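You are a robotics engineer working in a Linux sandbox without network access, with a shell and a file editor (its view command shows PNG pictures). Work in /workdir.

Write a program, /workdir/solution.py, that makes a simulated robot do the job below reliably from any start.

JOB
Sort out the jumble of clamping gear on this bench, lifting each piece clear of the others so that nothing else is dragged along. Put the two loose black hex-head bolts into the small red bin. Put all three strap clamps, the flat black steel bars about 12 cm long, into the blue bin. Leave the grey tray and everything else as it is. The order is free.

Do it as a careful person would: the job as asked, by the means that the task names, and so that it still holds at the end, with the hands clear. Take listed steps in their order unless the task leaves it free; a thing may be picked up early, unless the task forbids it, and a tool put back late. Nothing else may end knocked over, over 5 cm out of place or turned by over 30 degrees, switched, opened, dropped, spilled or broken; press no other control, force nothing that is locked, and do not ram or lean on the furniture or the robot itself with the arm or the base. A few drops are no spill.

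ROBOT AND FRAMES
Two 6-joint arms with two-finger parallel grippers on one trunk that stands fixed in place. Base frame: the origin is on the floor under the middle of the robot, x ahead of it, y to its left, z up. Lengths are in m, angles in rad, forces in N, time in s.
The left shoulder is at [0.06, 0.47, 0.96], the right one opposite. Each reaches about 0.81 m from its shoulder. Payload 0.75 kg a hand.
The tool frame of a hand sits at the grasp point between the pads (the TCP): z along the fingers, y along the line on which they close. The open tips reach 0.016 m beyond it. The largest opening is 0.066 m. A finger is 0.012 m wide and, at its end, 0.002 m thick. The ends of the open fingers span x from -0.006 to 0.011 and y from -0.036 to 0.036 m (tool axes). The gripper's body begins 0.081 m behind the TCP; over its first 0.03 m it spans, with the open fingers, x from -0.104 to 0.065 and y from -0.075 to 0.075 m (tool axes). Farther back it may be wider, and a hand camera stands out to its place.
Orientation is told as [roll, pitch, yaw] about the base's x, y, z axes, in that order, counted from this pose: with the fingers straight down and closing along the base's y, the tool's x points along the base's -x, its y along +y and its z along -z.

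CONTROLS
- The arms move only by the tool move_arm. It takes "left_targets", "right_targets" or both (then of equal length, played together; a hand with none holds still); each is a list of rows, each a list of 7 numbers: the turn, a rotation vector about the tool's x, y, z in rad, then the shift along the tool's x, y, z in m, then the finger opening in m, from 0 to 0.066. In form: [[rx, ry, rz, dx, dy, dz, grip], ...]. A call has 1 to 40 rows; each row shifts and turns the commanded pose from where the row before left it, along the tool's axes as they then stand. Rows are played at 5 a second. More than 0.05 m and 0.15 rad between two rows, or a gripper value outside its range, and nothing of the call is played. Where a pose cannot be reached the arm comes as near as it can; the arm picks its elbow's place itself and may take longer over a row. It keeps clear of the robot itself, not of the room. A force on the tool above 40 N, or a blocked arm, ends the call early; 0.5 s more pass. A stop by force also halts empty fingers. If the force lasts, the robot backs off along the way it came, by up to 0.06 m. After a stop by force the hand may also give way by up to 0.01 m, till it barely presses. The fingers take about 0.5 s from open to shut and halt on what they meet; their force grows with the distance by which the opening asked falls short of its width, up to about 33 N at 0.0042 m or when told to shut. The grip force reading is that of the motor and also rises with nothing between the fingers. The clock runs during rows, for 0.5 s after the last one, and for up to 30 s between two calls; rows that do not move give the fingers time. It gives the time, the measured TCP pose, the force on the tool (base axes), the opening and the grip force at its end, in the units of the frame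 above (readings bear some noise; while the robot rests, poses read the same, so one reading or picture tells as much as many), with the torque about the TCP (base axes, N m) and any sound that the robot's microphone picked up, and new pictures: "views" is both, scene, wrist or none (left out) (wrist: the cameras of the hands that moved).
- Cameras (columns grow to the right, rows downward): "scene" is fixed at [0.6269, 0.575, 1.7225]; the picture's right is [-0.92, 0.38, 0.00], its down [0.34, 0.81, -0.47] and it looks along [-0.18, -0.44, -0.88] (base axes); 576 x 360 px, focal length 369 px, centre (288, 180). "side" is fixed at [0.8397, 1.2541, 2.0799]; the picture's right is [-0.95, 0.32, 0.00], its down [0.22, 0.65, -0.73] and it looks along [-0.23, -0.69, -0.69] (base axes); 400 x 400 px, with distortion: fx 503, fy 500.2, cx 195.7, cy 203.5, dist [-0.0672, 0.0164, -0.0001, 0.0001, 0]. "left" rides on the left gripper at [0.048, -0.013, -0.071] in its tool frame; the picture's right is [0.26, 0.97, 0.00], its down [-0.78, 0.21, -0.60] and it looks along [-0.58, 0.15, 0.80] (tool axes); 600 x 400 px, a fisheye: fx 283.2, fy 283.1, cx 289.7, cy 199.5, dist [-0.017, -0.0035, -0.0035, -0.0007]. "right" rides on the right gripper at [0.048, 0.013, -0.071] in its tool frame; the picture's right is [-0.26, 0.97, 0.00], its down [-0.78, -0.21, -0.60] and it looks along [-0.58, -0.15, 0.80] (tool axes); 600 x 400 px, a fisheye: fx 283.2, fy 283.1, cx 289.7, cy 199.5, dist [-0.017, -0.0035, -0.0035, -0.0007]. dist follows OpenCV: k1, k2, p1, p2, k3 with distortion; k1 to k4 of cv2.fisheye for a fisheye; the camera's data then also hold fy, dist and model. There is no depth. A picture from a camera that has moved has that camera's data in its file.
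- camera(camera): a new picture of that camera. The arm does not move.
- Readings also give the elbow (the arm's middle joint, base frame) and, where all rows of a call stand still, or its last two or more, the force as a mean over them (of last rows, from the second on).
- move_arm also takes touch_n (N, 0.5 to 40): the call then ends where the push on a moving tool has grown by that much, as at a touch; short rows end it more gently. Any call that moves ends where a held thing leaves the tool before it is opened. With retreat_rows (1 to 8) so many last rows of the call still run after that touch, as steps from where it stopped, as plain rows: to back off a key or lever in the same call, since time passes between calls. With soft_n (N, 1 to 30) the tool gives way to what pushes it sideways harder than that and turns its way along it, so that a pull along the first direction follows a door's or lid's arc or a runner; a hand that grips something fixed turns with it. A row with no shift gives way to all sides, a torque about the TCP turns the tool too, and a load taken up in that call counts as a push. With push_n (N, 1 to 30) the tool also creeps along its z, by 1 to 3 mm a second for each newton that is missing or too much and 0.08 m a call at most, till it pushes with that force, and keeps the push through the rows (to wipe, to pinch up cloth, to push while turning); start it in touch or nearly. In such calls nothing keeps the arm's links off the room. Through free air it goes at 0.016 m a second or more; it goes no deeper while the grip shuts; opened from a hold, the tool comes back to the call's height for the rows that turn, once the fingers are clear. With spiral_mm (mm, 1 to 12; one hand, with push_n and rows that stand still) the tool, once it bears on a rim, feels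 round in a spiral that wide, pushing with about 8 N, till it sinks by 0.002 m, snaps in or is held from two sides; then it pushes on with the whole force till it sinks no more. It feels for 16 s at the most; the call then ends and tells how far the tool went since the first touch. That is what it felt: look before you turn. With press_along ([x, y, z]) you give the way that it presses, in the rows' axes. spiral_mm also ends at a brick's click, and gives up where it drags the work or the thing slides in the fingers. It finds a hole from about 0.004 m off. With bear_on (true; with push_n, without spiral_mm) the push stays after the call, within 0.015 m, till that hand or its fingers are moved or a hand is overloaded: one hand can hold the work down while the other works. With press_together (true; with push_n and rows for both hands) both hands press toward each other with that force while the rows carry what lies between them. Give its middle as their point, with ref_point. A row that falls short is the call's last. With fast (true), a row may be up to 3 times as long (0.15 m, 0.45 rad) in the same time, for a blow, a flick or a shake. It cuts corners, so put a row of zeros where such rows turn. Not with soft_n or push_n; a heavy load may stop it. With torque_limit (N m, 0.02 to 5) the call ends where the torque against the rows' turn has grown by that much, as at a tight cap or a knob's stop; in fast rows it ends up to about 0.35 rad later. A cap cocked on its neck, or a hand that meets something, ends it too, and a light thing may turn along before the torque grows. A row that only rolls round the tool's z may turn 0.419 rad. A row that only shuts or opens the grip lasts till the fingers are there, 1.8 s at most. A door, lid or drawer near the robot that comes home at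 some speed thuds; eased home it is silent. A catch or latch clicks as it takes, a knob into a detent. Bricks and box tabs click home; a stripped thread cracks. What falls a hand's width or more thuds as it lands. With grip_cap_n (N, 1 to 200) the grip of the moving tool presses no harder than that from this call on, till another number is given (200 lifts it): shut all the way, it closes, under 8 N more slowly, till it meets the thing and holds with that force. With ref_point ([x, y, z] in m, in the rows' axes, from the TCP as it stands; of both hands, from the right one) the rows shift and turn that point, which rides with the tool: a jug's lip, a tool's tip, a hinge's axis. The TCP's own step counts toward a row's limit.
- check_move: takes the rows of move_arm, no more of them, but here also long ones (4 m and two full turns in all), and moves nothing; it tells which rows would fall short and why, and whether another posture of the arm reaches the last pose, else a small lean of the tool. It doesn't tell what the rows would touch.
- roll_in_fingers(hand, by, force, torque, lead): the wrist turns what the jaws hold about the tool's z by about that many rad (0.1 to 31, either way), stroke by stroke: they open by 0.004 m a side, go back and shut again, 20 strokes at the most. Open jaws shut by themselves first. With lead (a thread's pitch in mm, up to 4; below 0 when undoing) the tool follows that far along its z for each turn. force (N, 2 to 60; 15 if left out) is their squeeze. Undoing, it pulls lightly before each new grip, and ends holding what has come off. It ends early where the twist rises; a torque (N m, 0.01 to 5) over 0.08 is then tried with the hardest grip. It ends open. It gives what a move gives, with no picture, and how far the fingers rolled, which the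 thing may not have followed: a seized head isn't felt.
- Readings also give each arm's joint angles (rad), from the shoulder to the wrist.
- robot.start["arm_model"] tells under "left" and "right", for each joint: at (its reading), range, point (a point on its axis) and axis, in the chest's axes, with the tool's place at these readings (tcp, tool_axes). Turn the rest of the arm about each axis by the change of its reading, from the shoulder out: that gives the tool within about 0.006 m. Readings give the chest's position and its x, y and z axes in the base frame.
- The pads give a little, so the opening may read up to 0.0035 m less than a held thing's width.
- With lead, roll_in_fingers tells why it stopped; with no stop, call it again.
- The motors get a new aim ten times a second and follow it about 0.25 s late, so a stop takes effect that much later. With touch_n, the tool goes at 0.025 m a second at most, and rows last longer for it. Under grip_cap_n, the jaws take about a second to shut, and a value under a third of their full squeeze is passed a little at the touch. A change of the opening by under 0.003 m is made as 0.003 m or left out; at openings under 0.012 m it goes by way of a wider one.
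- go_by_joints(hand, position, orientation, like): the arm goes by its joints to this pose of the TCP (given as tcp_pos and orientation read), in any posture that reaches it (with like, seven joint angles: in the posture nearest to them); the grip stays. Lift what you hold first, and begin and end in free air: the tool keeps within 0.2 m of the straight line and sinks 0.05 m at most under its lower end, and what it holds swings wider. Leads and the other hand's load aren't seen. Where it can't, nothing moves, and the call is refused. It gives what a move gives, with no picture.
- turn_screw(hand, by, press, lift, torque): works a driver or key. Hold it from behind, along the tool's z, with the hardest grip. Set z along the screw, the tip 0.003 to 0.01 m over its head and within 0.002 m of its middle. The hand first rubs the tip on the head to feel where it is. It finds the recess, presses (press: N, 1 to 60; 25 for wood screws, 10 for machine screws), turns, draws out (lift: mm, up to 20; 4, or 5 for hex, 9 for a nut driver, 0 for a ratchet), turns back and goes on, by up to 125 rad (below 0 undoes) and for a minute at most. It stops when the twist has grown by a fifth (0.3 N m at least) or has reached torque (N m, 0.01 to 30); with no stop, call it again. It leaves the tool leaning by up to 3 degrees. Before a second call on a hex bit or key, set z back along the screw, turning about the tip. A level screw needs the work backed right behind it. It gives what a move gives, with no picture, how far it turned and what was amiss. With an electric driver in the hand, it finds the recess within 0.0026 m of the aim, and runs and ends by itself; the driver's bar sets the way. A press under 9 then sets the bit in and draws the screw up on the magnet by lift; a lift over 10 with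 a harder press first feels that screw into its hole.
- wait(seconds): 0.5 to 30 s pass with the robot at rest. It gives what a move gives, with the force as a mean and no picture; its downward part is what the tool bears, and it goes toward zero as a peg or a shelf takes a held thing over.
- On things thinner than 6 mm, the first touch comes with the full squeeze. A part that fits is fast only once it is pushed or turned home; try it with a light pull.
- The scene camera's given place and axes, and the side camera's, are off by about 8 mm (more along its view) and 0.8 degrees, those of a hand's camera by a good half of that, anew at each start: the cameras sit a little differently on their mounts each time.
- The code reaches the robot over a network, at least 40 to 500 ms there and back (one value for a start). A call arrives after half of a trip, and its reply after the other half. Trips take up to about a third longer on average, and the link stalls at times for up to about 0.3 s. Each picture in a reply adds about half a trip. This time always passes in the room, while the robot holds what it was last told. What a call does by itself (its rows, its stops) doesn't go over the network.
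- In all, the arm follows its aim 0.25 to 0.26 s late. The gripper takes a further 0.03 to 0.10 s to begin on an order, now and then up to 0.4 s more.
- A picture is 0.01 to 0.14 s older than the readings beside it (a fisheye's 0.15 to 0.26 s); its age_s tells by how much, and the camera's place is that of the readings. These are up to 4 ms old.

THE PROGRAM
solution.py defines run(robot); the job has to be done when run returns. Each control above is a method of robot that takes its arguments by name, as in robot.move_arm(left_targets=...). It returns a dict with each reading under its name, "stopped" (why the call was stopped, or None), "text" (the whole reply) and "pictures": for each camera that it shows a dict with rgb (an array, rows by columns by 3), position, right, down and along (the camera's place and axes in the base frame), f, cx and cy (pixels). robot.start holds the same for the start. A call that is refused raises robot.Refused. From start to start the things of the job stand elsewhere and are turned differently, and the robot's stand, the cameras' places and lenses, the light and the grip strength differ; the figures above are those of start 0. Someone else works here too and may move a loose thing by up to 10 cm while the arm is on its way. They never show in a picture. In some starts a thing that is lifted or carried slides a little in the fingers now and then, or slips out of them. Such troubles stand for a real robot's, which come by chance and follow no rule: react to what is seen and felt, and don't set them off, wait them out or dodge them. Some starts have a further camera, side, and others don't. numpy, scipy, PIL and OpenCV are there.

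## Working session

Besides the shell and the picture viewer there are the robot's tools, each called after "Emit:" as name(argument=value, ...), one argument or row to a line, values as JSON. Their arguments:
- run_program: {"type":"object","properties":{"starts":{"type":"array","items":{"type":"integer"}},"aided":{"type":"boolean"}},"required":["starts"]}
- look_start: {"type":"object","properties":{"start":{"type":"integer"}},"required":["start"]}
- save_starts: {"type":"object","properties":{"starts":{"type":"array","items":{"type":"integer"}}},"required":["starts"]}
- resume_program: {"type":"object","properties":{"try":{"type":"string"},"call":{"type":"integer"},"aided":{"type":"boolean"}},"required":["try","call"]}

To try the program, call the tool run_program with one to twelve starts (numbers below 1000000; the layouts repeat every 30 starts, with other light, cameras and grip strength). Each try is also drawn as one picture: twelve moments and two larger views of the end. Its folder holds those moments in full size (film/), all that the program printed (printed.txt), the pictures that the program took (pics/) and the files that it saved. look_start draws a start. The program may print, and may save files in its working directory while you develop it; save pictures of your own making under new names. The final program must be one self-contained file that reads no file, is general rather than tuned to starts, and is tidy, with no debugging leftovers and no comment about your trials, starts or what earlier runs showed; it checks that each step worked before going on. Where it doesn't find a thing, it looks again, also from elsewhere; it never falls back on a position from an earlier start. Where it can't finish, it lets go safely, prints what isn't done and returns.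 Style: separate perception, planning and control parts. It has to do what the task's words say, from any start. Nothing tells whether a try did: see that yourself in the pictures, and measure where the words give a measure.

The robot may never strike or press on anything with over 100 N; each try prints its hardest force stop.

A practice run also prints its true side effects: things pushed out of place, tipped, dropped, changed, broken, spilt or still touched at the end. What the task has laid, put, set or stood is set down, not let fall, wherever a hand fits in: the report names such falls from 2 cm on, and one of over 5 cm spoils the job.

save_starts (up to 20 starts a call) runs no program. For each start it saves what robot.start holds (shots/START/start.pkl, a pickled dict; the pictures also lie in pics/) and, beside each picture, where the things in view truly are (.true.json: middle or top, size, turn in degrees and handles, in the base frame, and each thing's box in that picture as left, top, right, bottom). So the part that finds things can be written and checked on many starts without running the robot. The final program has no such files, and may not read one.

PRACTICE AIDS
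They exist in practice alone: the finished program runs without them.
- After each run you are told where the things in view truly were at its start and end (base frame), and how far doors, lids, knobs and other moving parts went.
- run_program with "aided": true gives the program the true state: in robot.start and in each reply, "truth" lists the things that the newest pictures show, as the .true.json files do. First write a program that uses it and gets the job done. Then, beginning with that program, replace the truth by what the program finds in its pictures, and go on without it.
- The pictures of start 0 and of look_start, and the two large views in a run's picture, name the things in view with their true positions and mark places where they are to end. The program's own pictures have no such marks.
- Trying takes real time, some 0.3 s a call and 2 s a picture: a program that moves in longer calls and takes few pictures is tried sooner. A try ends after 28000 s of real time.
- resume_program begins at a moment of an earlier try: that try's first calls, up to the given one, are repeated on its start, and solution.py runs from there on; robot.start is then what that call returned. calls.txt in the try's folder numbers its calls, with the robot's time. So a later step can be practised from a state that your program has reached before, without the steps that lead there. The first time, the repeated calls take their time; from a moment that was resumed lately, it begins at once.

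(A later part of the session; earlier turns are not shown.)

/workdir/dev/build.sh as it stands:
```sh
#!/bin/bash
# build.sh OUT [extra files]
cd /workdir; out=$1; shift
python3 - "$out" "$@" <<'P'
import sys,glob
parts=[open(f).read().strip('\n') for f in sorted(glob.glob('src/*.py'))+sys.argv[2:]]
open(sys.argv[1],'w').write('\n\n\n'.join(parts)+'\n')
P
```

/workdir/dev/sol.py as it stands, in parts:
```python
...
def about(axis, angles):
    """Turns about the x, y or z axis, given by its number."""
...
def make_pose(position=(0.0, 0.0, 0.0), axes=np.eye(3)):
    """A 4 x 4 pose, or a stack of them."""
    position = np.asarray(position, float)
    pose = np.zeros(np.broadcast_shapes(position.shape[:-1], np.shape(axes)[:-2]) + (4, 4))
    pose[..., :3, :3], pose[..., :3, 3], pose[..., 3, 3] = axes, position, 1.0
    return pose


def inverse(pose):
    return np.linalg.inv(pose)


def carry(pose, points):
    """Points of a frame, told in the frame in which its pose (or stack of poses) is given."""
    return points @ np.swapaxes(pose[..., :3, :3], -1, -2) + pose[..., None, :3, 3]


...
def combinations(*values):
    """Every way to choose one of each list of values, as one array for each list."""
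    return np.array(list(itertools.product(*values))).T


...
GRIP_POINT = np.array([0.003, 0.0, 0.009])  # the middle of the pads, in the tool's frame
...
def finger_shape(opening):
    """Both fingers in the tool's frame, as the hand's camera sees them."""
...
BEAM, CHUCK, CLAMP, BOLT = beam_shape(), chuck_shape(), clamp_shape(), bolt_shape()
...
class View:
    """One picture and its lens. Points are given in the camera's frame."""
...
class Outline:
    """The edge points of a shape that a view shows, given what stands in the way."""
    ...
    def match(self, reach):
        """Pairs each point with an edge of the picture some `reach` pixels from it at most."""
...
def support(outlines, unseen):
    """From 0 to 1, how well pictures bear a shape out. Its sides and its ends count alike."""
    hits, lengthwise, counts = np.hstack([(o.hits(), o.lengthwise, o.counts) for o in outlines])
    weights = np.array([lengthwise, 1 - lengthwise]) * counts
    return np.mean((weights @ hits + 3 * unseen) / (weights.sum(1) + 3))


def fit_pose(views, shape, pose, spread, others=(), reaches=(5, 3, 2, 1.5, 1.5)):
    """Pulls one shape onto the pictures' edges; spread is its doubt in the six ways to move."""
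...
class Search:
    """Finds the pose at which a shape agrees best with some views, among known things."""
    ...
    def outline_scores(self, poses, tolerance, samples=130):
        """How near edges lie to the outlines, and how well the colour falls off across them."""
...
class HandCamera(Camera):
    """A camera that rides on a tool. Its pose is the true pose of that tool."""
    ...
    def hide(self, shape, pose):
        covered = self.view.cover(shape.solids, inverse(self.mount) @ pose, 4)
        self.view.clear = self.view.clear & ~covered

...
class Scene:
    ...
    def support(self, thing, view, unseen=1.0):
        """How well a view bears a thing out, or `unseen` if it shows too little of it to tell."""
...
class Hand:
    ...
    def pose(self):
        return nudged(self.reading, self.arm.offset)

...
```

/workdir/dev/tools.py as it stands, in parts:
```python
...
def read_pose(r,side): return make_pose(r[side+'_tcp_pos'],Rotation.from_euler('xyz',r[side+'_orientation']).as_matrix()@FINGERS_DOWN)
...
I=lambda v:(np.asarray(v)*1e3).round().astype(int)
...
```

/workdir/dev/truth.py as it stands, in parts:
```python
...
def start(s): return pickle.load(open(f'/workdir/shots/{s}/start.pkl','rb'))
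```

View /tmp/m.png

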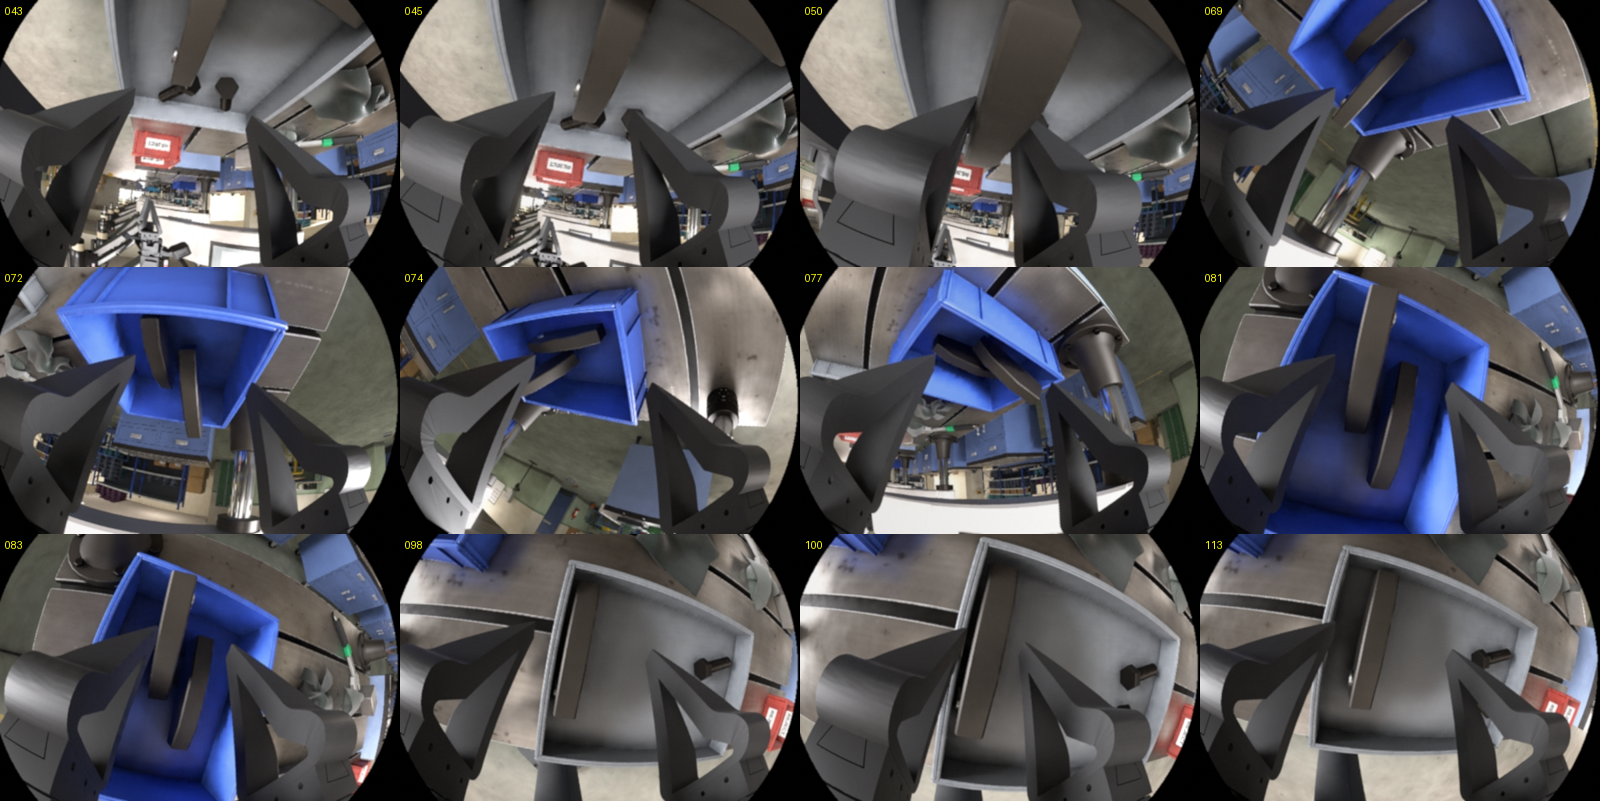

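```bash
cd /workdir; cat dev/logw.py; sed -n 1,200p src/35_search.py | grep -n "def find_in_fingers" -A48; grep -n "def find_in_fingers" -A50 src/*.py | head -90; cat src/70_control.py
```

```text
import pickle,time,traceback
LOG=[]; CALLS=[]; OUT=open('out.txt','w'); JOB=[]
def P(*a): print(*a,file=OUT,flush=True)
I=lambda v:(np.asarray(v)*1e3).round().astype(int)
class Tap:
    def __init__(s,r): s.r=r; s.start=r.start; s.Refused=r.Refused; CALLS.append(('start',None,r.start)); s.truth=r.start.get('truth')
    def camera(s,**k): x=s.r.camera(**k); CALLS.append(('camera',k,x)); s.truth=x.get('truth'); return x
    def move_arm(s,**k): x=s.r.move_arm(**k); CALLS.append(('move',k,x)); return x
_f=Hand.follow
def follow(s,path,pace=BRISK,may_touch=False):
    q0=s.joints
    try: m=_f(s,path,pace,may_touch)
    except Setback as e: P('  STOP',len(CALLS)-1,e,s.joints.round(2),'dq',I(path[-1]-q0)); raise
    P('   ',s.side[0],'c%d t%.0f'%(len(CALLS)-1,s.t),'q',I(s.joints[:3]),'e',I(s.joints-path[-1]),'mm',I(m),'F',s.F,'w',s.width); return m
Hand.follow=follow
_t=Hand.take_readings
def tr(s,r): _t(s,r); s.F=round(np.linalg.norm(r[s.side+'_contact_force'])); s.t=r['t']
Hand.take_readings=tr
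def short(sc,t): return (t.name[:4] if t in sc.fixtures else t.name[0]+str(sc.pieces.index(t)))
def where(p): return '%s %d'%(I(p[:3,3]),np.degrees(np.arctan2(p[1,0],p[0,0])))+('' if p[2,2]>.99 else ' z%s'%p[2,:3].round(2))
_l=Worker.look
def look(s):
    h=s.hand; sc=s.scene; before=h.load and h.load.pose; t0=time.time(); prior=[t.pose for t in sc.fixtures+sc.pieces]; cov=sc.estimate.covariance.copy(); off=s.camera.offset; last=s.camera.reading
    _l(s); v=s.camera.view
    P('  look',len(LOG),'c%d'%(len(CALLS)-1),I(h.pose[:3,3]),I(s.arm.offset),' '.join('%s:%.2f'%(short(sc,t),x) for t in sc.known() for x in [sc.support(t,v)] if x<1),'%.1fs'%(time.time()-t0))
    LOG.append(dict(call=len(CALLS)-1,pose=h.pose,mount=s.camera.mount,width=h.width,reading=h.reading,side=h.side,load=h.load and (h.load.piece.name,h.load.pose),load0=before,things=[(t.name,t.pose) for t in sc.known()],prior=prior,cov=cov,off=off,last=last))
Worker.look=look
def wrap(cls,name,show):
    f=getattr(cls,name)
    def g(s,*a,**k):
        m=show(s,*a,**k)
        if m is not None: P(name.upper(),m)
        try: return f(s,*a,**k)
        except Setback as e:
            if cls is Job: P('SETBACK',e)
            raise
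    setattr(cls,name,g)
for n in ('survey','unload','seek','pick','recover','withdraw'): wrap(Job,n,lambda s,*a,**k:None)
wrap(Scene,'lose',lambda s,t:short(s,t))
wrap(Scene,'place',lambda s,t,p:None if getattr(s,'quiet',0) else short(s,t)+' '+where(p))
wrap(Worker,'take',lambda s,p,g:'%s %s cost %.1f %s lean %s'%(short(s.scene,p),where(p.pose),g.cost,I([g.opening,g.depth,g.ease_out]),(p.pose@g.pose)[2,:2].round(2)))
wrap(Worker,'deliver',lambda s,g:g.container.name)
wrap(Worker,'face',lambda s,sp,e:I(sp.mean(0)))
_fp=Scene.follow_push
def fp(s,c,cam,u):
    p=c.pose; a=s.support(c,cam.view); r=_fp(s,c,cam,u)
    if r is not u: P('PUSHED',c.name,I((c.pose-p)[:2,3]),'%.2f -> %.2f'%(a,s.support(c,cam.view)))
    return r
Scene.follow_push=fp
_ff=Scene.find_fixtures
def ff(s):
    s.quiet=1; t0=time.time(); _ff(s); s.quiet=0; P('FIXTURES',[t.pose is not None and where(t.pose) for t in s.fixtures],'%.0fs'%(time.time()-t0))
Scene.find_fixtures=ff
_c=Search.candidates
def cand(s,spots,*a,**k):
    f=_c(s,spots,*a,**k)
    if not getattr(JOB[0].scene,'quiet',0): P('      cand',len(s.views),'; '.join('%.2f %s'%(a,where(p)) for a,p in f[:4]))
    return f
Search.candidates=cand
_pc=plan_carry
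def plan_carry(arm,start,load,*a,**k):
    r=_pc(arm,start,load,*a,**k)
    if JOB[0].active.hand.load: P('      carry',k.get('duck'),r and '%.1f to %s'%(r[0],where(arm.tool_pose(r[2][-1])@load.pose)))
    return r
def run(robot):
    t0=time.time()
    try: JOB.append(Job(Tap(robot))); (main(JOB[0]) if 'main' in globals() else JOB[0].run())
    except Exception as e: P(traceback.format_exc()); print(traceback.format_exc()[-300:])
    finally: P('END %.0fs real %.0fs cpu'%(time.time()-t0,time.process_time())); pickle.dump((LOG,CALLS),open('log.pkl','wb'))
191:def find_in_fingers(view, shape, pose, down):
192-    """Where a held piece has slid or swung to. All is given in the tool's frame."""
193-    down, sideways = unit(down * (1, 0, 1)), (0, 1, 0)
194-
195-    def unlikeliness(poses):
196-        ways = carry(poses, shape.ends) - carry(pose, shape.ends)
197-        return 4 * np.linalg.norm(ways, axis=-1).mean(-1) + 20 * (-ways.mean(-2) @ down).clip(0)
198-
199-    *slides, swings = combinations(np.linspace(0, 0.018, 10), np.linspace(-0.006, 0.006, 5),
200-                                   (-0.001, 0, 0.001), np.linspace(-0.5, 0.5, 17))
src/35_search.py:191:def find_in_fingers(view, shape, pose, down):
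src/35_search.py-192-    """Where a held piece has slid or swung to. All is given in the tool's frame."""
src/35_search.py-193-    down, sideways = unit(down * (1, 0, 1)), (0, 1, 0)
src/35_search.py-194-
src/35_search.py-195-    def unlikeliness(poses):
src/35_search.py-196-        ways = carry(poses, shape.ends) - carry(pose, shape.ends)
src/35_search.py-197-        return 4 * np.linalg.norm(ways, axis=-1).mean(-1) + 20 * (-ways.mean(-2) @ down).clip(0)
src/35_search.py-198-
src/35_search.py-199-    *slides, swings = combinations(np.linspace(0, 0.018, 10), np.linspace(-0.006, 0.006, 5),
src/35_search.py-200-                                   (-0.001, 0, 0.001), np.linspace(-0.5, 0.5, 17))
src/35_search.py-201-    pivots = GRIP_POINT + np.transpose(slides) @ [down, np.cross(down, sideways), sideways]
src/35_search.py-202-    poses = make_pose(pivots, about(1, swings)) @ make_pose(-GRIP_POINT) @ pose
src/35_search.py-203-    scores = Search([view], shape, pose[:3, 3], []).outline_scores(poses, 0.001, 260)[0]
src/35_search.py-204-    guesses = [pose, *poses[np.argsort(unlikeliness(poses) - scores)[:40:5]]]
src/35_search.py-205-    spread = (0.003, 0.001, 0.003, 0.02, 0.04, 0.02)
src/35_search.py-206-    fits = [fit_pose([view], shape, guess, spread, reaches=(4, 2, 1.5)) for guess in guesses]
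src/35_search.py-207-    supports = [support([Outline(view, shape, fit).match(1.5)], 0.3) for fit in fits]
src/35_search.py-208-    return fits[np.argmax(supports - unlikeliness(np.array(fits)))]
# --------------------------------------------------------------------------------------
# Control
# --------------------------------------------------------------------------------------

BRISK, GENTLE = 0.03, 0.007  # the tool's way in one row
JOINT_PACE = np.array([0.045, 0.035, 0.06, 0.1, 0.1, 0.12])
JOINT_STIFFNESS = np.array([np.inf, 265.0, 227.0, 78.0, 37.0, 10.0])
JOINT_FRICTION = np.array([0.0025, 0.01, 0.008, 0.004, 0.005, 0.004])  # as the lag that it causes
FOLLOW_RATE = 0.6  # the share of the way to its aim that a joint covers in one row
CLAMP_WEIGHT = 6.4
MOST_ROWS = 40
MOST_RESUMPTIONS = 3


class Setback(Exception):
    """A step did not work."""


class ForceStop(Setback):
    """A move was ended by the force on the tool."""


class Hand:
    """Moves one soft arm along paths of joint angles, aiming ahead by what it will lag."""

    def __init__(self, robot, side):
        self.robot, self.side = robot, side
        self.arm, self.motors = ArmModel(robot.start, side), ArmModel(robot.start, side)
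        self.opening, self.load = FULL_OPENING, None
        self.take_readings(robot.start)
        self.aim_at_reading()

    @property
    def pose(self):
        return nudged(self.reading, self.arm.offset)

    @property
    def is_empty(self):
        return self.width < 0.008

    def take_readings(self, reply):
        axes = Rotation.from_euler("xyz", reply[self.side + "_orientation"]).as_matrix()
        self.reading = make_pose(reply[self.side + "_tcp_pos"], axes @ FINGERS_DOWN)
        self.joints = self.motors.joints(self.reading)
        self.width = reply[self.side + "_gripper_width"]

    def aim_at_reading(self):
        self.aim, self.heading, self.bias = self.joints, np.zeros(6), np.zeros(6)

    def picture(self):
        return self.robot.camera(camera=self.side)["pictures"][self.side]

    def lag(self, joints):
        """How far the joints come to rest from their aim, by the way in which each last moved."""
        poses = self.motors.tool_pose(joints + np.vstack([np.zeros(6), 1e-3 * np.eye(6)]))
        falling, rising = -JOINT_FRICTION, JOINT_FRICTION.copy()
        palm = carry(poses[0], -0.1 * UP[None])[0]
        rising[UPPER] = 0.06 * np.linalg.norm((palm - self.motors.shoulder)[:2])
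        lag = (falling * (1 + self.heading) + rising * (1 - self.heading)) / 2 + self.bias
        if self.load and self.load.shape.heavy:
            levers = (poses[1:, 2, 3] - poses[0, 2, 3]) / 1e-3
            lag -= 0.6 * CLAMP_WEIGHT * levers / JOINT_STIFFNESS
        return lag

    def paced(self, path, pace):
        """The postures to pass, one a row."""
        path = dense([self.joints, *path])
        ways = np.linalg.norm(np.diff(self.motors.tool_pose(path)[:, :3, 3], axis=0), axis=1)
        spans = np.maximum((np.abs(np.diff(path, axis=0)) / JOINT_PACE).max(1), ways / pace)
        times = np.r_[0, np.cumsum(spans)]
        ticks = np.linspace(0, times[-1], int(times[-1]) + 2)
        return self.arm.stepped(np.stack([np.interp(ticks, times, angles) for angles in path.T], 1))

    def follow(self, path, pace=BRISK, may_touch=False):
        """Moves along the path and tells by how much the tool misses its end.

        Friction alone can stop a stretched arm by force; it then goes on from where it has got to.
        """
        for resumptions_left in range(MOST_RESUMPTIONS, -1, -1):
            postures = self.paced(path, pace)
            try:
                self.play(self.rows_along(postures))
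                break
            except ForceStop:
                if not resumptions_left or self.joints[ELBOW] > STRETCHED:
                    raise
                passed = np.linalg.norm((postures[:-1] - self.joints) / JOINT_PACE, axis=1).argmin()
                path = postures[passed + 1:]
        if not may_touch:
            gain = 0.5 * min(self.joints[ELBOW] / STRETCHED, 1) ** 2
            errors = np.clip(self.joints - postures[-1], -0.02, 0.02)
            self.bias = np.clip(self.bias + gain * errors, -0.05, 0.05)
        return self.reading[:3, 3] - self.motors.tool_pose(postures[-1])[:3, 3]

    def rows_along(self, postures):
        """The rows that lead through the postures; heading is the way each joint last moved."""
        trailing, rows = self.joints, []
        for before, joints in zip(postures, [*postures[1:], postures[-1]]):
            motion, step = FOLLOW_RATE * (joints - trailing), np.abs(joints - before)
            trailing = trailing + motion
            self.heading = np.clip(self.heading + motion / 8e-4, -1, 1)
            for resting, moving in ((UPPER, ELBOW), (ELBOW, UPPER)):
                if joints[ELBOW] < STRETCHED + 0.1 and step[resting] < 0.03 * step[moving] > 3e-4:
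                    self.heading[resting] = 0.3 * self.heading[moving]
                    trailing[resting] = joints[resting]
            aim = joints - self.lag(joints)
            aim[ELBOW] = max(aim[ELBOW], 0.22)
            rows += self.rows_to(aim)
        return rows

    def rows_to(self, aim):
        shift, angle = gap_between(*self.motors.tool_pose(np.array([self.aim, aim])))
        count = int(max(shift / 0.04, angle / 0.14)) + 1
        poses, self.aim = self.motors.tool_pose(np.linspace(self.aim, aim, count + 1)), aim
        steps = inverse(poses[:-1]) @ poses[1:]
        return [np.r_[turn_vector(step[:3, :3]), step[:3, 3]] for step in steps]

    def grip(self, opening):
        self.opening = min(opening, FULL_OPENING)
        self.play(np.zeros((3, 6)))

    def play(self, rows):
        """Sends rows to the robot, and checks that they were played and the load is still held."""
        rows = [[*map(float, row), float(self.opening)] for row in rows]
        for first in range(0, len(rows), MOST_ROWS):
            reply = self.robot.move_arm(**{self.side + "_targets": rows[first:first + MOST_ROWS]})
            self.take_readings(reply)
            trouble = reply["stopped"] or ("out of reach" in reply["text"] and "out of reach")
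            if trouble:
                self.aim_at_reading()
            if self.load and self.is_empty:
                raise Setback(f"the {self.load.piece.name} slipped out")
            if trouble:
                raise (ForceStop if "force" in trouble else Setback)(trouble)
```

```bash
cd /workdir; dev/build.sh solution.py dev/logw.py
```

```text
(no output)
```

Emit:
run_program(
  starts=[308],
)

```text
start 308: the program ran to its end; ended at 341 s after 141 calls; force stops 4, the hardest at 40 N; side effects: none; picture: runs/073_start308/film.png
truly, at the start (base frame, m): long hex bolt middle [0.475, -0.135, 0.791], turned -120.0 degrees; reject bin middle [0.46, -0.416, 0.806], turned 176.0 degrees; long hex bolt middle [0.538, -0.13, 0.791], turned -70.0 degrees; strap clamp middle [0.524, 0.047, 0.799], turned 180.0 degrees; parts bin middle [0.707, 0.224, 0.812], turned 80.0 degrees; strap clamp middle [0.475, -0.026, 0.799], turned -90.0 degrees; strap clamp middle [0.538, -0.026, 0.799], turned -90.0 degrees; empty tap holder middle [0.09, 0.099, 1.273], turned -180.0 degrees; first bench front tapping arm chuck middle [0.09, 0.099, 1.31], turned to -0.0 degrees (shut 0.0, open 360.0); report tray middle [0.505, -0.06, 0.793], turned -90.0 degrees; first bench front tapping arm lower bar middle [0.393, -0.05, 1.335], turned to -0.0 degrees (shut 9.0, open -56.0); first bench front tapping arm gas spring rod middle [0.554, -0.066, 1.283], turned to -0.0 degrees (shut -80.0, open 80.0); first bench front tapping arm elbow middle [0.609, -0.155, 1.24], turned to -0.0 degrees (shut -64.0, open 236.0); first bench front tapping arm gas spring middle [0.463, -0.021, 1.385], slid to -0.0 (shut -0.12, open 0.12); first bench front tapping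 arm upper bar middle [0.397, -0.051, 1.431], turned to -0.0 degrees (shut -61.0, open 14.0); empty tap holder middle [0.495, 0.34, 0.813], turned 180.0 degrees
truly, at the end (base frame, m): long hex bolt middle [0.466, -0.389, 0.792], turned 177.0 degrees; reject bin middle [0.46, -0.416, 0.806], turned 176.0 degrees; long hex bolt middle [0.46, -0.439, 0.792], turned -21.0 degrees; strap clamp middle [0.714, 0.22, 0.799], turned 169.0 degrees; parts bin middle [0.707, 0.224, 0.812], turned 80.0 degrees; strap clamp middle [0.675, 0.189, 0.799], turned -10.0 degrees; strap clamp middle [0.718, 0.252, 0.799], turned -11.0 degrees; empty tap holder middle [0.495, 0.34, 0.813], turned 180.0 degrees; setting block middle [0.725, -0.39, 0.802], turned -132.0 degrees; shop rag middle [0.717, -0.259, 0.789], its own corners [[0.756, -0.19, 0.787], [0.67, -0.242, 0.777], [0.745, -0.33, 0.777], [0.661, -0.247, 0.777]], 40% lying open; first bench rear tapping arm housing middle [0.72, -0.62, 1.095], turned to 0.0 degrees (shut -110.0, open 110.0); first bench right drawer middle [0.55, -0.266, 0.602], slid to 0.0 (shut 0.0, open 0.38); report tray middle [0.506, -0.06, 0.793], turned -90.0 degrees; first bench front tapping arm elbow middle [0.609, -0.155, 1.24], turned to -0.0 degrees (shut -64.0, open 236.0); first bench left drawer middle [0.55, 0.166, 0.602], slid to 0.0 (shut 0.0, open 0.38); adjustable wrench middle [0.837, -0.227, 0.784], turned -140.0 degrees
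truly, parts that move: first bench front tapping arm chuck turns from 0 (shut) to 360 (open) degrees: -0 at the start, -0 to -0 on the way, -0 at the end; first bench front tapping arm lower bar turns from 9 (shut) to -56 (open) degrees: -0 at the start, -0 to -0 on the way, -0 at the end; first bench front tapping arm gas spring rod turns from -80 (shut) to 80 (open) degrees: -0 at the start, -0 to -0 on the way, -0 at the end; first bench front tapping arm elbow turns from -64 (shut) to 236 (open) degrees: -0 at the start, -0 to -0 on the way, -0 at the end; first bench front tapping arm gas spring slides from -120 (shut) to 120 (open) mm: -0 at the start, -0 to -0 on the way, -0 at the end; first bench front tapping arm upper bar turns from -61 (shut) to 14 (open) degrees: -0 at the start, -0 to -0 on the way, -0 at the end; first bench rear tapping arm housing turns from -110 (shut) to 110 (open) degrees: 0 at the start, 0 to 0 on the way, 0 at the end; first bench right drawer slides from 0 (shut) to 380 (open) mm: 0 at the start, 0 to 0 on the way, 0 at the end
ForceStop: stopped in row 1 (left hand): the force on the tool passed its limit at 40 N (the readings are from after the stop); the commanded pose is now the measured one
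```

```bash
cd /workdir; cut -c1-200 runs/073_start308/out.txt | sed -n 1,150p
```

```text
FIXTURES ['[ 590 -180  776] -119', '[506 -49 776] 90', '[706 234 776] -9', '[ 462 -402  776] 85'] 17s
    r c1 t22 q [ 151  415 1493] e [ 1 -5 -7  9  4 -6] mm [1 2 4] F 12 w 0.0659
FACE [507 -58 776]
    l c2 t25 q [-1121   790   979] e [-1  0 -4  1 11  1] mm [-1  1  1] F 23 w 0.0659
  look 0 c3 [370 -11 942] [ -2   3   3  11 -14 -72] tapp:0.81 tray:0.77 2.3s
FACE [507 -58 776]
    l c4 t30 q [-682  698 1150] e [  4   1   2 -11  -7   9] mm [2 0 0] F 25 w 0.0659
  look 1 c5 [462  75 940] [  1   6   2   5 -48 -53] tray:0.81 2.5s
      cand 2 0.59 [538 -16 796] 90; 0.59 [523  58 796] 0; 0.56 [477 -16 797] 89; 0.56 [539 -17 796] 88
      cand 2 0.74 [ 537 -113  790] -69; 0.71 [ 481 -118  790] -118; 0.66 [ 479 -118  790] -114; 0.65 [ 538 -118  790] -69
PLACE b4 [ 537 -113  790] -69
      cand 2 0.59 [538 -16 796] 90; 0.58 [538 -16 796] 91; 0.57 [523  59 796] 0; 0.57 [476 -17 797] 90
      cand 2 0.72 [ 480 -118  790] -118; 0.70 [ 481 -119  790] -121; 0.68 [ 479 -118  790] -115; 0.66 [ 480 -118  790] -113
PLACE b3 [ 480 -118  790] -118
      cand 2 0.58 [538 -16 796] 90; 0.56 [477 -17 797] 90; 0.56 [539 -16 796] 88; 0.56 [523  58 796] 0
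PLACE s2 [538 -16 796] 90
      cand 2 0.61 [477 -17 797] 90; 0.56 [523  59 796] 0; 0.54 [528  60 796] -178; 0.52 [477 -13 797] 88
PLACE s1 [477 -17 797] 90
      cand 2 0.57 [527  60 796] -177; 0.55 [523  60 796] 0; 0.51 [528  58 796] 177; 0.40 [517  58 797] -176
PLACE s0 [527  60 796] -177
      cand 1 0.57 [523  57 796] 0; 0.53 [528  60 796] -176; 0.48 [519  62 797] -3; 0.48 [530  59 796] 3
TAKE s2 [538 -16 796] 90 cost 3.1 [44 21  0] lean [-0.51  0.24]
    l c6 t66 q [-709 1126  579] e [-4 -1 -1  3  9 -8] mm [-3 -1  0] F 2 w 0.0659
  look 2 c7 [532   2 886] [ -1   8   2   9 -53 -49] tray:0.83 s1:0.73 s2:0.73 b4:0.86 2.4s
    l c8 t68 q [-706 1187  578] e [ -3  14 -10   8  16 -12] mm [-3  0 -8] F 27 w 0.0439
  look 3 c9 [533   2 849] [ -1   8   2   8 -54 -48] tray:0.86 s1:0.70 s2:0.70 1.7s
    l c10 t71 q [-701 1245  602] e [  2   7 -11  -5   2   6] mm [ 1 -1  0] F 6 w 0.0439
LOSE s2
    l c12 t75 q [-703 1263  417] e [ 0 18 -4  0 -3  1] mm [  0   0 -10] F 20 w 0.0198
DELIVER blue bin
  look 4 c13 [540  -2 851] [ -1   8   2   8 -53 -48] s1:0.76 1.8s
      carry 0.0 9.2 to [714 273 804] 170
    l c14 t82 q [-628 1259  449] e [  0  -4  -8 -39  -2  30] mm [-1 -2  4] F 12 w 0.0198
  look 5 c15 [717  93 945] [ -2   8   3  19 -55 -50] tapp:0.57 2.7s
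      carry 0.0 7.8 to [713 273 805] 171
    l c16 t86 q [-557 1257  499] e [  1  -2   3 -18 -11   4] mm [ 0 -2 -3] F 22 w 0.0198
  look 6 c17 [693 272 902] [ -5   7  -1  32  -3 -66] blue:0.74 2.3s
      carry 0.0 3.6 to [711 261 806] 171 z[ 0.15 -0.08  0.99]
    l c18 t91 q [-455 1264  467] e [ -1   6 -19 -12  -7   2] mm [ 3 -5  2] F 27 w 0.0198
    l c19 t92 q [-372 1265  455] e [ 0  1 -6 -5 -4  0] mm [ 1 -2  2] F 12 w 0.0198
    l c20 t94 q [-372 1262  481] e [ -1  -3   9  -4 -12  -2] mm [ 0 -2  0] F 11 w 0.0198
    l c21 t95 q [-372 1259  511] e [  0  -5  20   0 -25  -7] mm [ 0 -1 -2] F 2 w 0.0198
    l c23 t97 q [-368 1268  494] e [  3   0  -1 -12  -2  12] mm [0 0 0] F 11 w 0.0198
    l c24 t98 q [-370 1272  495] e [  1  -2  -2   0 -10   1] mm [ 3 -1  3] F 13 w 0.0198
    l c25 t99 q [-371 1275  491] e [ 1 -5 -9  0 -1  0] mm [ 3 -1  7] F 30 w 0.0198
    l c28 t103 q [-371 1276  492] e [ 0  1  1 -1 -3  1] mm [ 0  0 -1] F 12 w 0.0198
PLACE s2 [711 262 796] 170
    l c30 t107 q [-568 1242  474] e [  1 -15 -12  -2   2   5] mm [ 2  0 14] F 14 w 0.0306
  look 7 c32 [696 260 924] [ -4   5   0  48   9 -62] tapp:0.72 blue:0.81 2.4s
FACE [707 262 801]
    l c33 t115 q [-473  813  992] e [-2 -9 10  4 -3 -2] mm [-2  0  2] F 25 w 0.0659
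  look 8 c34 [610 257 928] [ -3   6   3  32 -17 -70] blue:0.84 s2:0.56 2.4s
TAKE s1 [476 -17 797] 90 cost 1.1 [44 21  0] lean [-0.31  0.24]
    l c35 t129 q [-858 1053  666] e [-1 -4  2 15  2 -3] mm [1 2 2] F 16 w 0.0659
  look 9 c36 [476 -13 888] [ -1   7   3   5 -37 -62] tray:0.81 s1:0.80 b3:0.86 b4:0.88 2.5s
    l c37 t131 q [-861 1119  641] e [-1  2  3  3 -1  4] mm [ 0  0 -2] F 8 w 0.0436
  look 10 c38 [472 -17 855] [ -2   7   3   5 -39 -62] tray:0.82 s1:0.77 b3:0.86 b4:0.87 1.8s
    l c39 t134 q [-856 1176  682] e [ 2  2  3  7 -2 -5] mm [ 2  2 -2] F 10 w 0.0436
LOSE s1
    l c41 t138 q [-870 1192  514] e [-3 17  4 13 -6 -2] mm [ -1   2 -12] F 19 w 0.0198
DELIVER blue bin
  look 11 c42 [473 -20 847] [ -2   7   3   3 -38 -64] tray:0.82 2.6s
      carry 0.0 8.9 to [675 202 805] 161
    l c43 t144 q [-621 1214  321] e [  2  23 -90 -34  37  37] mm [ 5 -2 17] F 38 w 0.0198
  look 12 c44 [699 105 975] [ -4  10   4  34 -39 -54]  2.0s
      carry 0.0 9.3 to [682 239 805] 170
    l c45 t148 q [-557 1215  483] e [  1   0   4 -12  -4  -1] mm [-1  0 -4] F 7 w 0.0198
  look 13 c46 [684 272 921] [ -4   6   0  37   3 -63] blue:0.77 2.9s
      carry 0.0 3.8 to [676 202 805] 170
    l c47 t153 q [-608 1225  460] e [ 0 -2 -2 -8 -1 -4] mm [ 0 -1  1] F 25 w 0.0198
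    l c48 t156 q [-438 1261  453] e [ 2  4 -5 -8  5  4] mm [ 0  0 -1] F 29 w 0.0198
    l c49 t156 q [-440 1264  459] e [ 0  3 -3  0 -6 -2] mm [ 1 -1  0] F 7 w 0.0198
    l c50 t158 q [-441 1263  472] e [  0  -3   4  -2 -10   3] mm [ 1 -1  1] F 13 w 0.0198
    l c51 t159 q [-441 1268  463] e [-1 -3 -8  2  4 -7] mm [ 1 -1  4] F 37 w 0.0198
    l c52 t160 q [-439 1270  474] e [  1  -6  -1  -6 -14   6] mm [ 3 -2  5] F 14 w 0.0198
    l c53 t161 q [-439 1271  473] e [ 0  1 -1 -1 -3  0] mm [1 0 0] F 6 w 0.0198
PLACE s1 [683 198 796] 170
    l c55 t166 q [-549 1201  462] e [  3 -14   1  -6  -5  -5] mm [1 0 8] F 15 w 0.0306
SETBACK stopped in row 1 (left hand): the force on the tool passed its limit at 40 N (the readings are from after the stop); the commanded pose is now the measured one
TAKE s0 [528  59 796] -176 cost 4.0 [32  7 17] lean [0.42 0.12]
    l c57 t176 q [-814  979  809] e [  1 -26  15  12 -11   8] mm [ 2  1 12] F 10 w 0.0659
  look 14 c58 [526  59 892] [ -1   6   2  21 -12 -68] tray:0.81 s0:0.57 b4:0.80 2.0s
    l c59 t178 q [-817 1055  826] e [  0   6  16   6  -6 -15] mm [-2  3 -8] F 28 w 0.0317
  look 15 c60 [519  61 841] [ -2   6   2  20 -16 -74] tray:0.82 s0:0.56 b4:0.85 1.6s
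    l c61 t181 q [-817 1094  802] e [ -1   3 -14   8   8   0] mm [ 2 -1  3] F 7 w 0.0317
LOSE s0
    l c63 t184 q [-816 1097  753] e [  0   2 -19  -1   6  -2] mm [ 3 -2  5] F 23 w 0.0198
    l c64 t185 q [-835 1140  686] e [  1  -4   7   7 -13  -4] mm [2 0 1] F 7 w 0.0198
    l c65 t186 q [-837 1159  674] e [ -1   8 -10  -3  11   4] mm [-1  0 -3] F 14 w 0.0198
    l c66 t187 q [-838 1157  682] e [-2 -2  2  7 -2 -8] mm [0 0 1] F 10 w 0.0198
    l c67 t188 q [-836 1158  681] e [ 0 -3 -8  1  2  8] mm [ 1 -2  5] F 9 w 0.0198
    l c68 t189 q [-836 1159  680] e [ 0  1 -2  0 -2  5] mm [ 0 -1  0] F 2 w 0.0198
PLACE s0 [533  32 796] -177
    l c70 t192 q [-836 1122  615] e [  0  13 -29  -4  25  12] mm [1 0 1] F 10 w 0.0306
TAKE s0 [533  32 796] -177 cost 2.2 [41 21  0] lean [0.52 0.12]
    l c71 t199 q [-894 1041  746] e [-3 -5 -7  9  6 -7] mm [ 0 -1  6] F 11 w 0.0659
  look 16 c72 [512  30 883] [ -2   6   3  25 -17 -77] tray:0.84 s0:0.63 b4:0.88 2.5s
    l c73 t201 q [-895 1089  779] e [ 0  3  7  9 -5 -4] mm [ 0  1 -3] F 10 w 0.0407
  look 17 c74 [510  31 846] [ -3   6   3  25 -15 -79] tray:0.86 s0:0.56 b4:0.85 1.9s
    l c75 t204 q [-895 1150  789] e [ 0  3 -6 -6  5  4] mm [0 0 0] F 9 w 0.0407
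LOSE s0
    l c77 t208 q [-910 1157  593] e [-2  7 -1 -5  1  0] mm [-2 -1 -4] F 17 w 0.0198
DELIVER blue bin
  look 18 c78 [500  29 854] [ -3   6   3  26 -17 -81] tray:0.83 b4:0.86 2.1s
      carry 0.0 7.1 to [673 219 814] 172 z[ 0.27 -0.15  0.95]
    l c79 t212 q [-696 1162  556] e [  3   6 -13 -18   8  15] mm [ 1  1 -1] F 9 w 0.0198
      cand 1 0.62 [676 201 797] 170; 0.60 [676 199 797] 172; 0.58 [677 201 797] -6; 0.55 [677 202 796] -8
LOSE s1
PLACE s1 [676 201 797] 170
  look 19 c80 [660 110 925] [ -5   6   4  46 -18 -65] blue:0.75 s2:0.80 3.7s
      carry 0.0 8.3 to [674 243 820] 162 z[ 0.4  -0.05  0.92]
    l c81 t217 q [-511 1167  533] e [  1   5 -17 -19   8   7] mm [ 0 -2  0] F 34 w 0.0198
  look 20 c82 [667 283 899] [ -5   5   0  42  -7 -60] blue:0.77 s1:0.59 s2:0.59 2.3s
      carry 0.0 5.5 to [707 236 807] 171 z[ 0.16 -0.05  0.99]
    l c83 t221 q [-446 1169  557] e [  1   1   7 -10   0   4] mm [-2  0 -4] F 21 w 0.0198
    l c84 t223 q [-413 1161  711] e [  3  -8  -7 -17   0  13] mm [ 2 -1  7] F 10 w 0.0198
    l c85 t224 q [-415 1165  734] e [  1  -4  -1 -10  -5   3] mm [ 1 -1  3] F 6 w 0.0198
    l c86 t226 q [-418 1169  737] e [-2 -6  1 -9 -7  0] mm [ 1 -3  4] F 3 w 0.0198
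    l c87 t227 q [-418 1173  735] e [ -2  -9  -2 -12  -2   4] mm [ 1 -4  7] F 7 w 0.0198
    l c88 t228 q [-419 1178  736] e [ -3 -11  -2 -15 -13   9] mm [ 2 -5  9] F 5 w 0.0198
    l c89 t229 q [-418 1179  734] e [ 0  2 -2 -4  0  3] mm [0 0 0] F 13 w 0.0198
PLACE s0 [707 232 796] 170
    l c91 t234 q [-524 1153  553] e [  0 -15   3  -3  -1  -5] mm [ 0 -1  8] F 20 w 0.0306
      cand 1 0.54 [676 198 796] -10; 0.49 [676 202 797] -12; 0.44 [676 201 797] 169; 0.44 [676 202 797] 167
      cand 1 0.68 [719 263 796] 169; 0.64 [718 263 796] 170; 0.61 [720 263 796] -8; 0.58 [719 265 796] 168
LOSE s2
PLACE s2 [719 263 796] 169
  look 21 c93 [665 281 907] [ -4   6   1  38   4 -62] blue:0.88 s0:0.74 s1:0.50 s2:0.65 3.4s
    l c95 t251 q [-144  412 1506] e [  6  -8   6 -17  -7  10] mm [ 0 -1  2] F 19 w 0.0659
TAKE b3 [ 478 -118  790] -118 cost 2.0 [27 14  0] lean [ 0.14 -0.2 ]
    r c97 t260 q [ 801 1045  655] e [  3  18 -39  -1  25   1] mm [1 3 2] F 9 w 0.0659
  look 22 c98 [ 478 -109  882] [ -1  11  -2  53  10 -80] tray:0.90 b3:0.83 b4:0.79 1.8s
    r c99 t263 q [ 802 1062  787] e [  2  11 -11   6   5   2] mm [-1  2 -3] F 8 w 0.027
  look 23 c100 [ 470 -112  833] [ -1  11  -2  53   8 -84] tray:0.85 b3:0.83 2.3s
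    r c101 t266 q [ 785 1121  797] e [  1   3 -10  -2   8   0] mm [1 0 1] F 8 w 0.027
LOSE b3
    r c103 t270 q [ 783 1058  756] e [-2  4  1  1 -7 -2] mm [ 1  0 -3] F 11 w 0.0148
DELIVER red bin
  look 24 c104 [ 480 -117  845] [ -1  11  -2  53   9 -85] tray:0.84 1.9s
      carry 0.0 3.0 to [ 471 -380  791] 175
    r c105 t277 q [ 522  707 1177] e [ 2  0  1  5 -1 -3] mm [-1  2  0] F 11 w 0.0148
  look 25 c106 [ 450 -267  908] [  0  13  -1  38  -5 -86] red :0.87 3.8s
      carry 0.0 2.2 to [ 471 -381  791] 176
    r c107 t281 q [ 177  701 1271] e [-4 -1  9  9 -7 -4] mm [-1  0 -2] F 19 w 0.0148
  look 26 c108 [ 471 -379  884] [  2  15  -1  26  -7 -92] tray:0.81 red :0.86 1.8s
      carry 0.0 0.6 to [ 470 -381  791] 176
    r c109 t284 q [ 176  784 1332] e [ 1  0  1  0 -2  2] mm [0 1 0] F 7 w 0.0148
    r c110 t286 q [ 176  822 1350] e [ 2 -3  7 -2 -5  3] mm [-1  0  0] F 6 w 0.0148
    r c111 t287 q [ 175  830 1344] e [ 1 -3 -1  5  4 -2] mm [0 1 2] F 16 w 0.0148
    r c112 t288 q [ 178  830 1350] e [  3 -10   3   0   0   2] mm [0 1 4] F 10 w 0.0148
```

```bash
cd /workdir; cp dev/safe_072.py solution.py; export OMP_NUM_THREADS=1; cd dev; cat y6.py | head -40; cat > w1.py <<'P'
from y6 import *
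import sol
from PIL import ImageDraw
D='/workdir/runs/072_start308/pics/'
def pic(f): p=json.load(open(D+f+'.json')); p['rgb']=np.array(Image.open(D+f+'.png').convert('RGB')); return p
NOM=inverse(read_pose(start(0),'left'))@View(start(0)['pictures']['left']).pose
p0=pic('000_left'); r0=View(p0).pose@inverse(NOM); cam=HandCamera('left',p0,r0,.0659)
W=Image.new('RGB',(1800,800))
for k,f in enumerate(['017','022','026','050','053','055']):
    p=pic(f+'_left'); r=View(p).pose@inverse(NOM)
    cam.view=View(p); cam.hide(finger_shape(.0198),np.eye(4)); v=cam.view; v.pose=cam.mount
    waist=CLAMP.waist.mean(0)
    best=[]
    for flip in (0,np.pi):
        st,dp,sw=combinations(np.linspace(-.045,.045,31),np.linspace(-.012,.03,15),np.linspace(-1.2,1.2,49))
        base=make_pose(axes=about(0,np.pi)@about(2,flip))@make_pose(-waist)
        poses=make_pose(GRIP_POINT)@make_pose(axes=about(1,sw))@make_pose(np.c_[st,0*st,dp])@base
        sc=Search([v],CLAMP,poses[0][:3,3],[]).outline_scores(poses,.001,260)[0]
        for i in np.argsort(-sc)[:24:4]:
            fit=fit_pose([v],CLAMP,poses[i],(0.003,0.001,0.003,0.02,0.04,0.02),reaches=(4,2,1.5))
            s=support([Outline(v,CLAMP,fit).match(1.5)],.3)
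            g=(inverse(fit)@np.r_[GRIP_POINT,1])[:3]-waist
            best.append((s,flip,fit,g,(r@fit)[2,0]))
    best.sort(key=lambda b:-b[0])
    print(f,'tool',I(r[:3,3]),r[2,:3].round(2))
    for b in best[:4]: print('   %.2f flip %.0f grip point in clamp'%b[:2],I(b[3]),'slant %.2f'%b[4],'origin',I(b[2][:3,3]), 'world',I((r@b[2])[:3,3]))
    im=Image.fromarray(p['rgb']); d=ImageDraw.Draw(im)
    for x,y in v.project(carry(best[0][2],CLAMP.corners))[0] if isinstance(v.project(CLAMP.corners),tuple) else v.project(carry(best[0][2],CLAMP.corners)): d.ellipse((x-2,y-2,x+2,y+2),fill=(0,255,0))
    W.paste(im,(600*(k%3),400*(k//3)))
W.save('/tmp/m.png')
P
timeout 500 python3 w1.py
```

```text
"""perception of a clean run's first looks, from its pics folder: y6.py run"""
from tools import *
import sol,json,os
from PIL import Image
def where(p): return '%s %d'%(I(p[:3,3]),np.degrees(np.arctan2(p[1,0],p[0,0])))+('' if p[2,2]>.99 else ' z%s'%p[2,:3].round(2))
def first_looks(name,n=2,verbose=False):
    D='/workdir/runs/%s/pics/'%name
    def pic(f): p=json.load(open(D+f+'.json')); p['rgb']=np.array(Image.open(D+f+'.png').convert('RGB')); return p
    class R:
        class Refused(Exception): pass
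        start=dict(start(int(name.split('start')[1])%30))
    R.start['pictures']={c:pic('000_'+c) for c in ('scene','side','left','right') if os.path.exists(D+'000_%s.png'%c)}
    for s in ('left','right'):
        p=View(R.start['pictures'][s]).pose@inverse(inverse(read_pose(start(0),s))@View(start(0)['pictures'][s]).pose)
        R.start[s+'_tcp_pos']=p[:3,3]; R.start[s+'_orientation']=Rotation.from_matrix(p[:3,:3]@FINGERS_DOWN).as_euler('xyz')
    job=Job(R()); job.find_fixtures(); W={w.hand.side:w for w in job.workers}
    nom={s:inverse(w.hand.reading)@View(R.start['pictures'][s]).pose for s,w in W.items()}
    def look(f,width=.066):
        s=f[4:]; w=W[s]; h=w.hand; p=pic(f); h.reading=View(p).pose@inverse(nom[s]); h.width=width; h.picture=lambda:p; w.look(); del h.picture; return w
    fs=[f[:-4] for f in sorted(os.listdir(D)) if f.endswith('png') and f[:3]!='000']
    for f in fs[:n]: w=look(f)
    return job,w,look,fs
if __name__=='__main__':
    job,w,look,fs=first_looks(sys.argv[1]); sc=job.scene
    _c=Search.candidates
    def cand(s,*a):
        f=_c(s,*a); print('   cand','; '.join('%.2f %s'%(a,where(p)) for a,p in f[:6])); return f
    Search.candidates=cand
    views=list(sc.recent)
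    sc.find_pieces(w.camera,spots_in(sc.tray,BOLT.step),.5,False); print([t.pose is not None and where(t.pose) for t in sc.pieces])
    for f,wd in zip(fs[2:4],(.066,.044)): look(f,wd); views.append(w.camera.view); print(f,[t.pose is not None and where(t.pose)+' %.2f'%sc.support(t,w.camera.view) for t in sc.clamps])
    ims=[draw(v,sc.known(),1.5) for v in views]; cv2.imwrite('/workdir/v/a228.png',np.vstack([np.hstack(ims[:2]),np.hstack(ims[2:])]))
017 tool [539 -10 831] [-0.5   0.14 -0.86]
   0.73 flip 0 grip point in clamp [18  0  0] slant 0.03 origin [-12   0  19] world [541 -30 821]
   0.62 flip 3 grip point in clamp [-12   0   1] slant 0.13 origin [-7  0 16] world [541 -25 821]
   0.60 flip 0 grip point in clamp [-21   0   0] slant -0.18 origin [23  0  3] world [540   8 817]
   0.56 flip 0 grip point in clamp [15  0  0] slant 0.02 origin [-9  0 18] world [541 -27 821]Traceback (most recent call last):
  File "/workdir/dev/w1.py", line 28, in <module>
    for x,y in v.project(carry(best[0][2],CLAMP.corners))[0] if isinstance(v.project(CLAMP.corners),tuple) else v.project(carry(best[0][2],CLAMP.corners)): d.ellipse((x-2,y-2,x+2,y+2),fill=(0,255,0))
                                                                           ^^^^^^^^^
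AttributeError: 'View' object has no attribute 'project'
```

```bash
cd /workdir; export OMP_NUM_THREADS=1; grep -n "    def \|^def \|^class " src/30_view.py | head -40; grep -n "def draw" -A14 dev/tools.py; grep -n "CLAMP\b" -B1 -A6 src/20_models.py | head -70; grep -n "GRIP_POINT =" src/*.py
```

```text
11:def sample(image, pixels):
21:def colour_layers(rgb):
36:def tints_of(layers):
44:def grain_of(layers, area):
51:def edge_distances(layers, grain, blur):
66:def faces_in_front(corners):
76:class View:
79:    def __init__(self, picture):
100:    def pixels(self, points):
112:    def cells(self, pixels):
117:    def shows(self, pixels):
120:    def cover(self, solids, pose, margin=0):
132:    def without(self, things):
140:    def lines(self, points, tangents):
145:    def edge_gaps(self, pixels, normals):
152:def clearness(shape, points):
158:class Outline:
161:    def __init__(self, view, shape, pose, others=()):
187:    def match(self, reach):
220:    def equations(self, origin):
224:    def hits(self):
230:def support(outlines, unseen):
237:def fit_pose(views, shape, pose, spread, others=(), reaches=(5, 3, 2, 1.5, 1.5)):
21:def draw(view,things,k=1.5,blockers=None):
22-    im=cv2.resize(view.rgb[...,::-1],None,fx=k,fy=k,interpolation=cv2.INTER_CUBIC)
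23-    cs,_=cv2.findContours(view.clear.astype(np.uint8),cv2.RETR_LIST,cv2.CHAIN_APPROX_SIMPLE)
24-    cv2.polylines(im,[((c+.5)*k).astype(np.int32) for c in cs],True,(255,255,0),1)
25-    for t in things:
26-        o=outline_of(view,t,blockers or things).match(1.5)
27-        for p,h in zip(o.pixels,o.hits()): cv2.circle(im,tuple(((p+.5)*k-.5).round().astype(int)),1,(0,255,0) if h>.5 else (255,0,255),-1)
28-    return im
29-def read_pose(r,side): return make_pose(r[side+'_tcp_pos'],Rotation.from_euler('xyz',r[side+'_orientation']).as_matrix()@FINGERS_DOWN)
30-SH={'report tray':TRAY,'reject bin':RED_BIN,'parts bin':BLUE_BIN,'strap clamp':CLAMP,'long hex bolt':BOLT,'tapping arm':BEAM,'beam':BEAM,'tray':TRAY,'red bin':RED_BIN,'blue bin':BLUE_BIN,'bolt':BOLT}
31-def logview(e):
32-    v=View(e['pic']); v.pose=e['pose']@e['mount']; m=inverse(e['mount'])
33-    v.clear=v.lens_area&~v.cover(finger_shape(e['width']).solids,m,4)
34-    if e['load']: v.clear&=~v.cover(SH[e['load'][0]].solids,m@e['load'][1],6)
35-    return v,[Thing(n,SH[n],p) for n,p in e['things'] if n not in('bench','beam')]
155-FINGER = Shape([solid.corners for solid in finger_shape(0.0).solids[3:]], 0.009)
156:BEAM, CHUCK, CLAMP, BOLT = beam_shape(), chuck_shape(), clamp_shape(), bolt_shape()
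157-TRAY = bin_shape(0.252, 0.182, 0.035, "grey")
158-RED_BIN = bin_shape(0.132, 0.102, 0.060, "red")
159-BLUE_BIN = bin_shape(0.212, 0.157, 0.072, "blue")
160-
161-# The bench bears a pair of tapping arms. These are their other parts, in the first beam's frame.
162-BESIDE_BEAM = [(BEAM, make_pose((0.636, 0.266, 0.0), about(2, -0.165))),
src/20_models.py:10:GRIP_POINT = np.array([0.003, 0.0, 0.009])  # the middle of the pads, in the tool's frame
```

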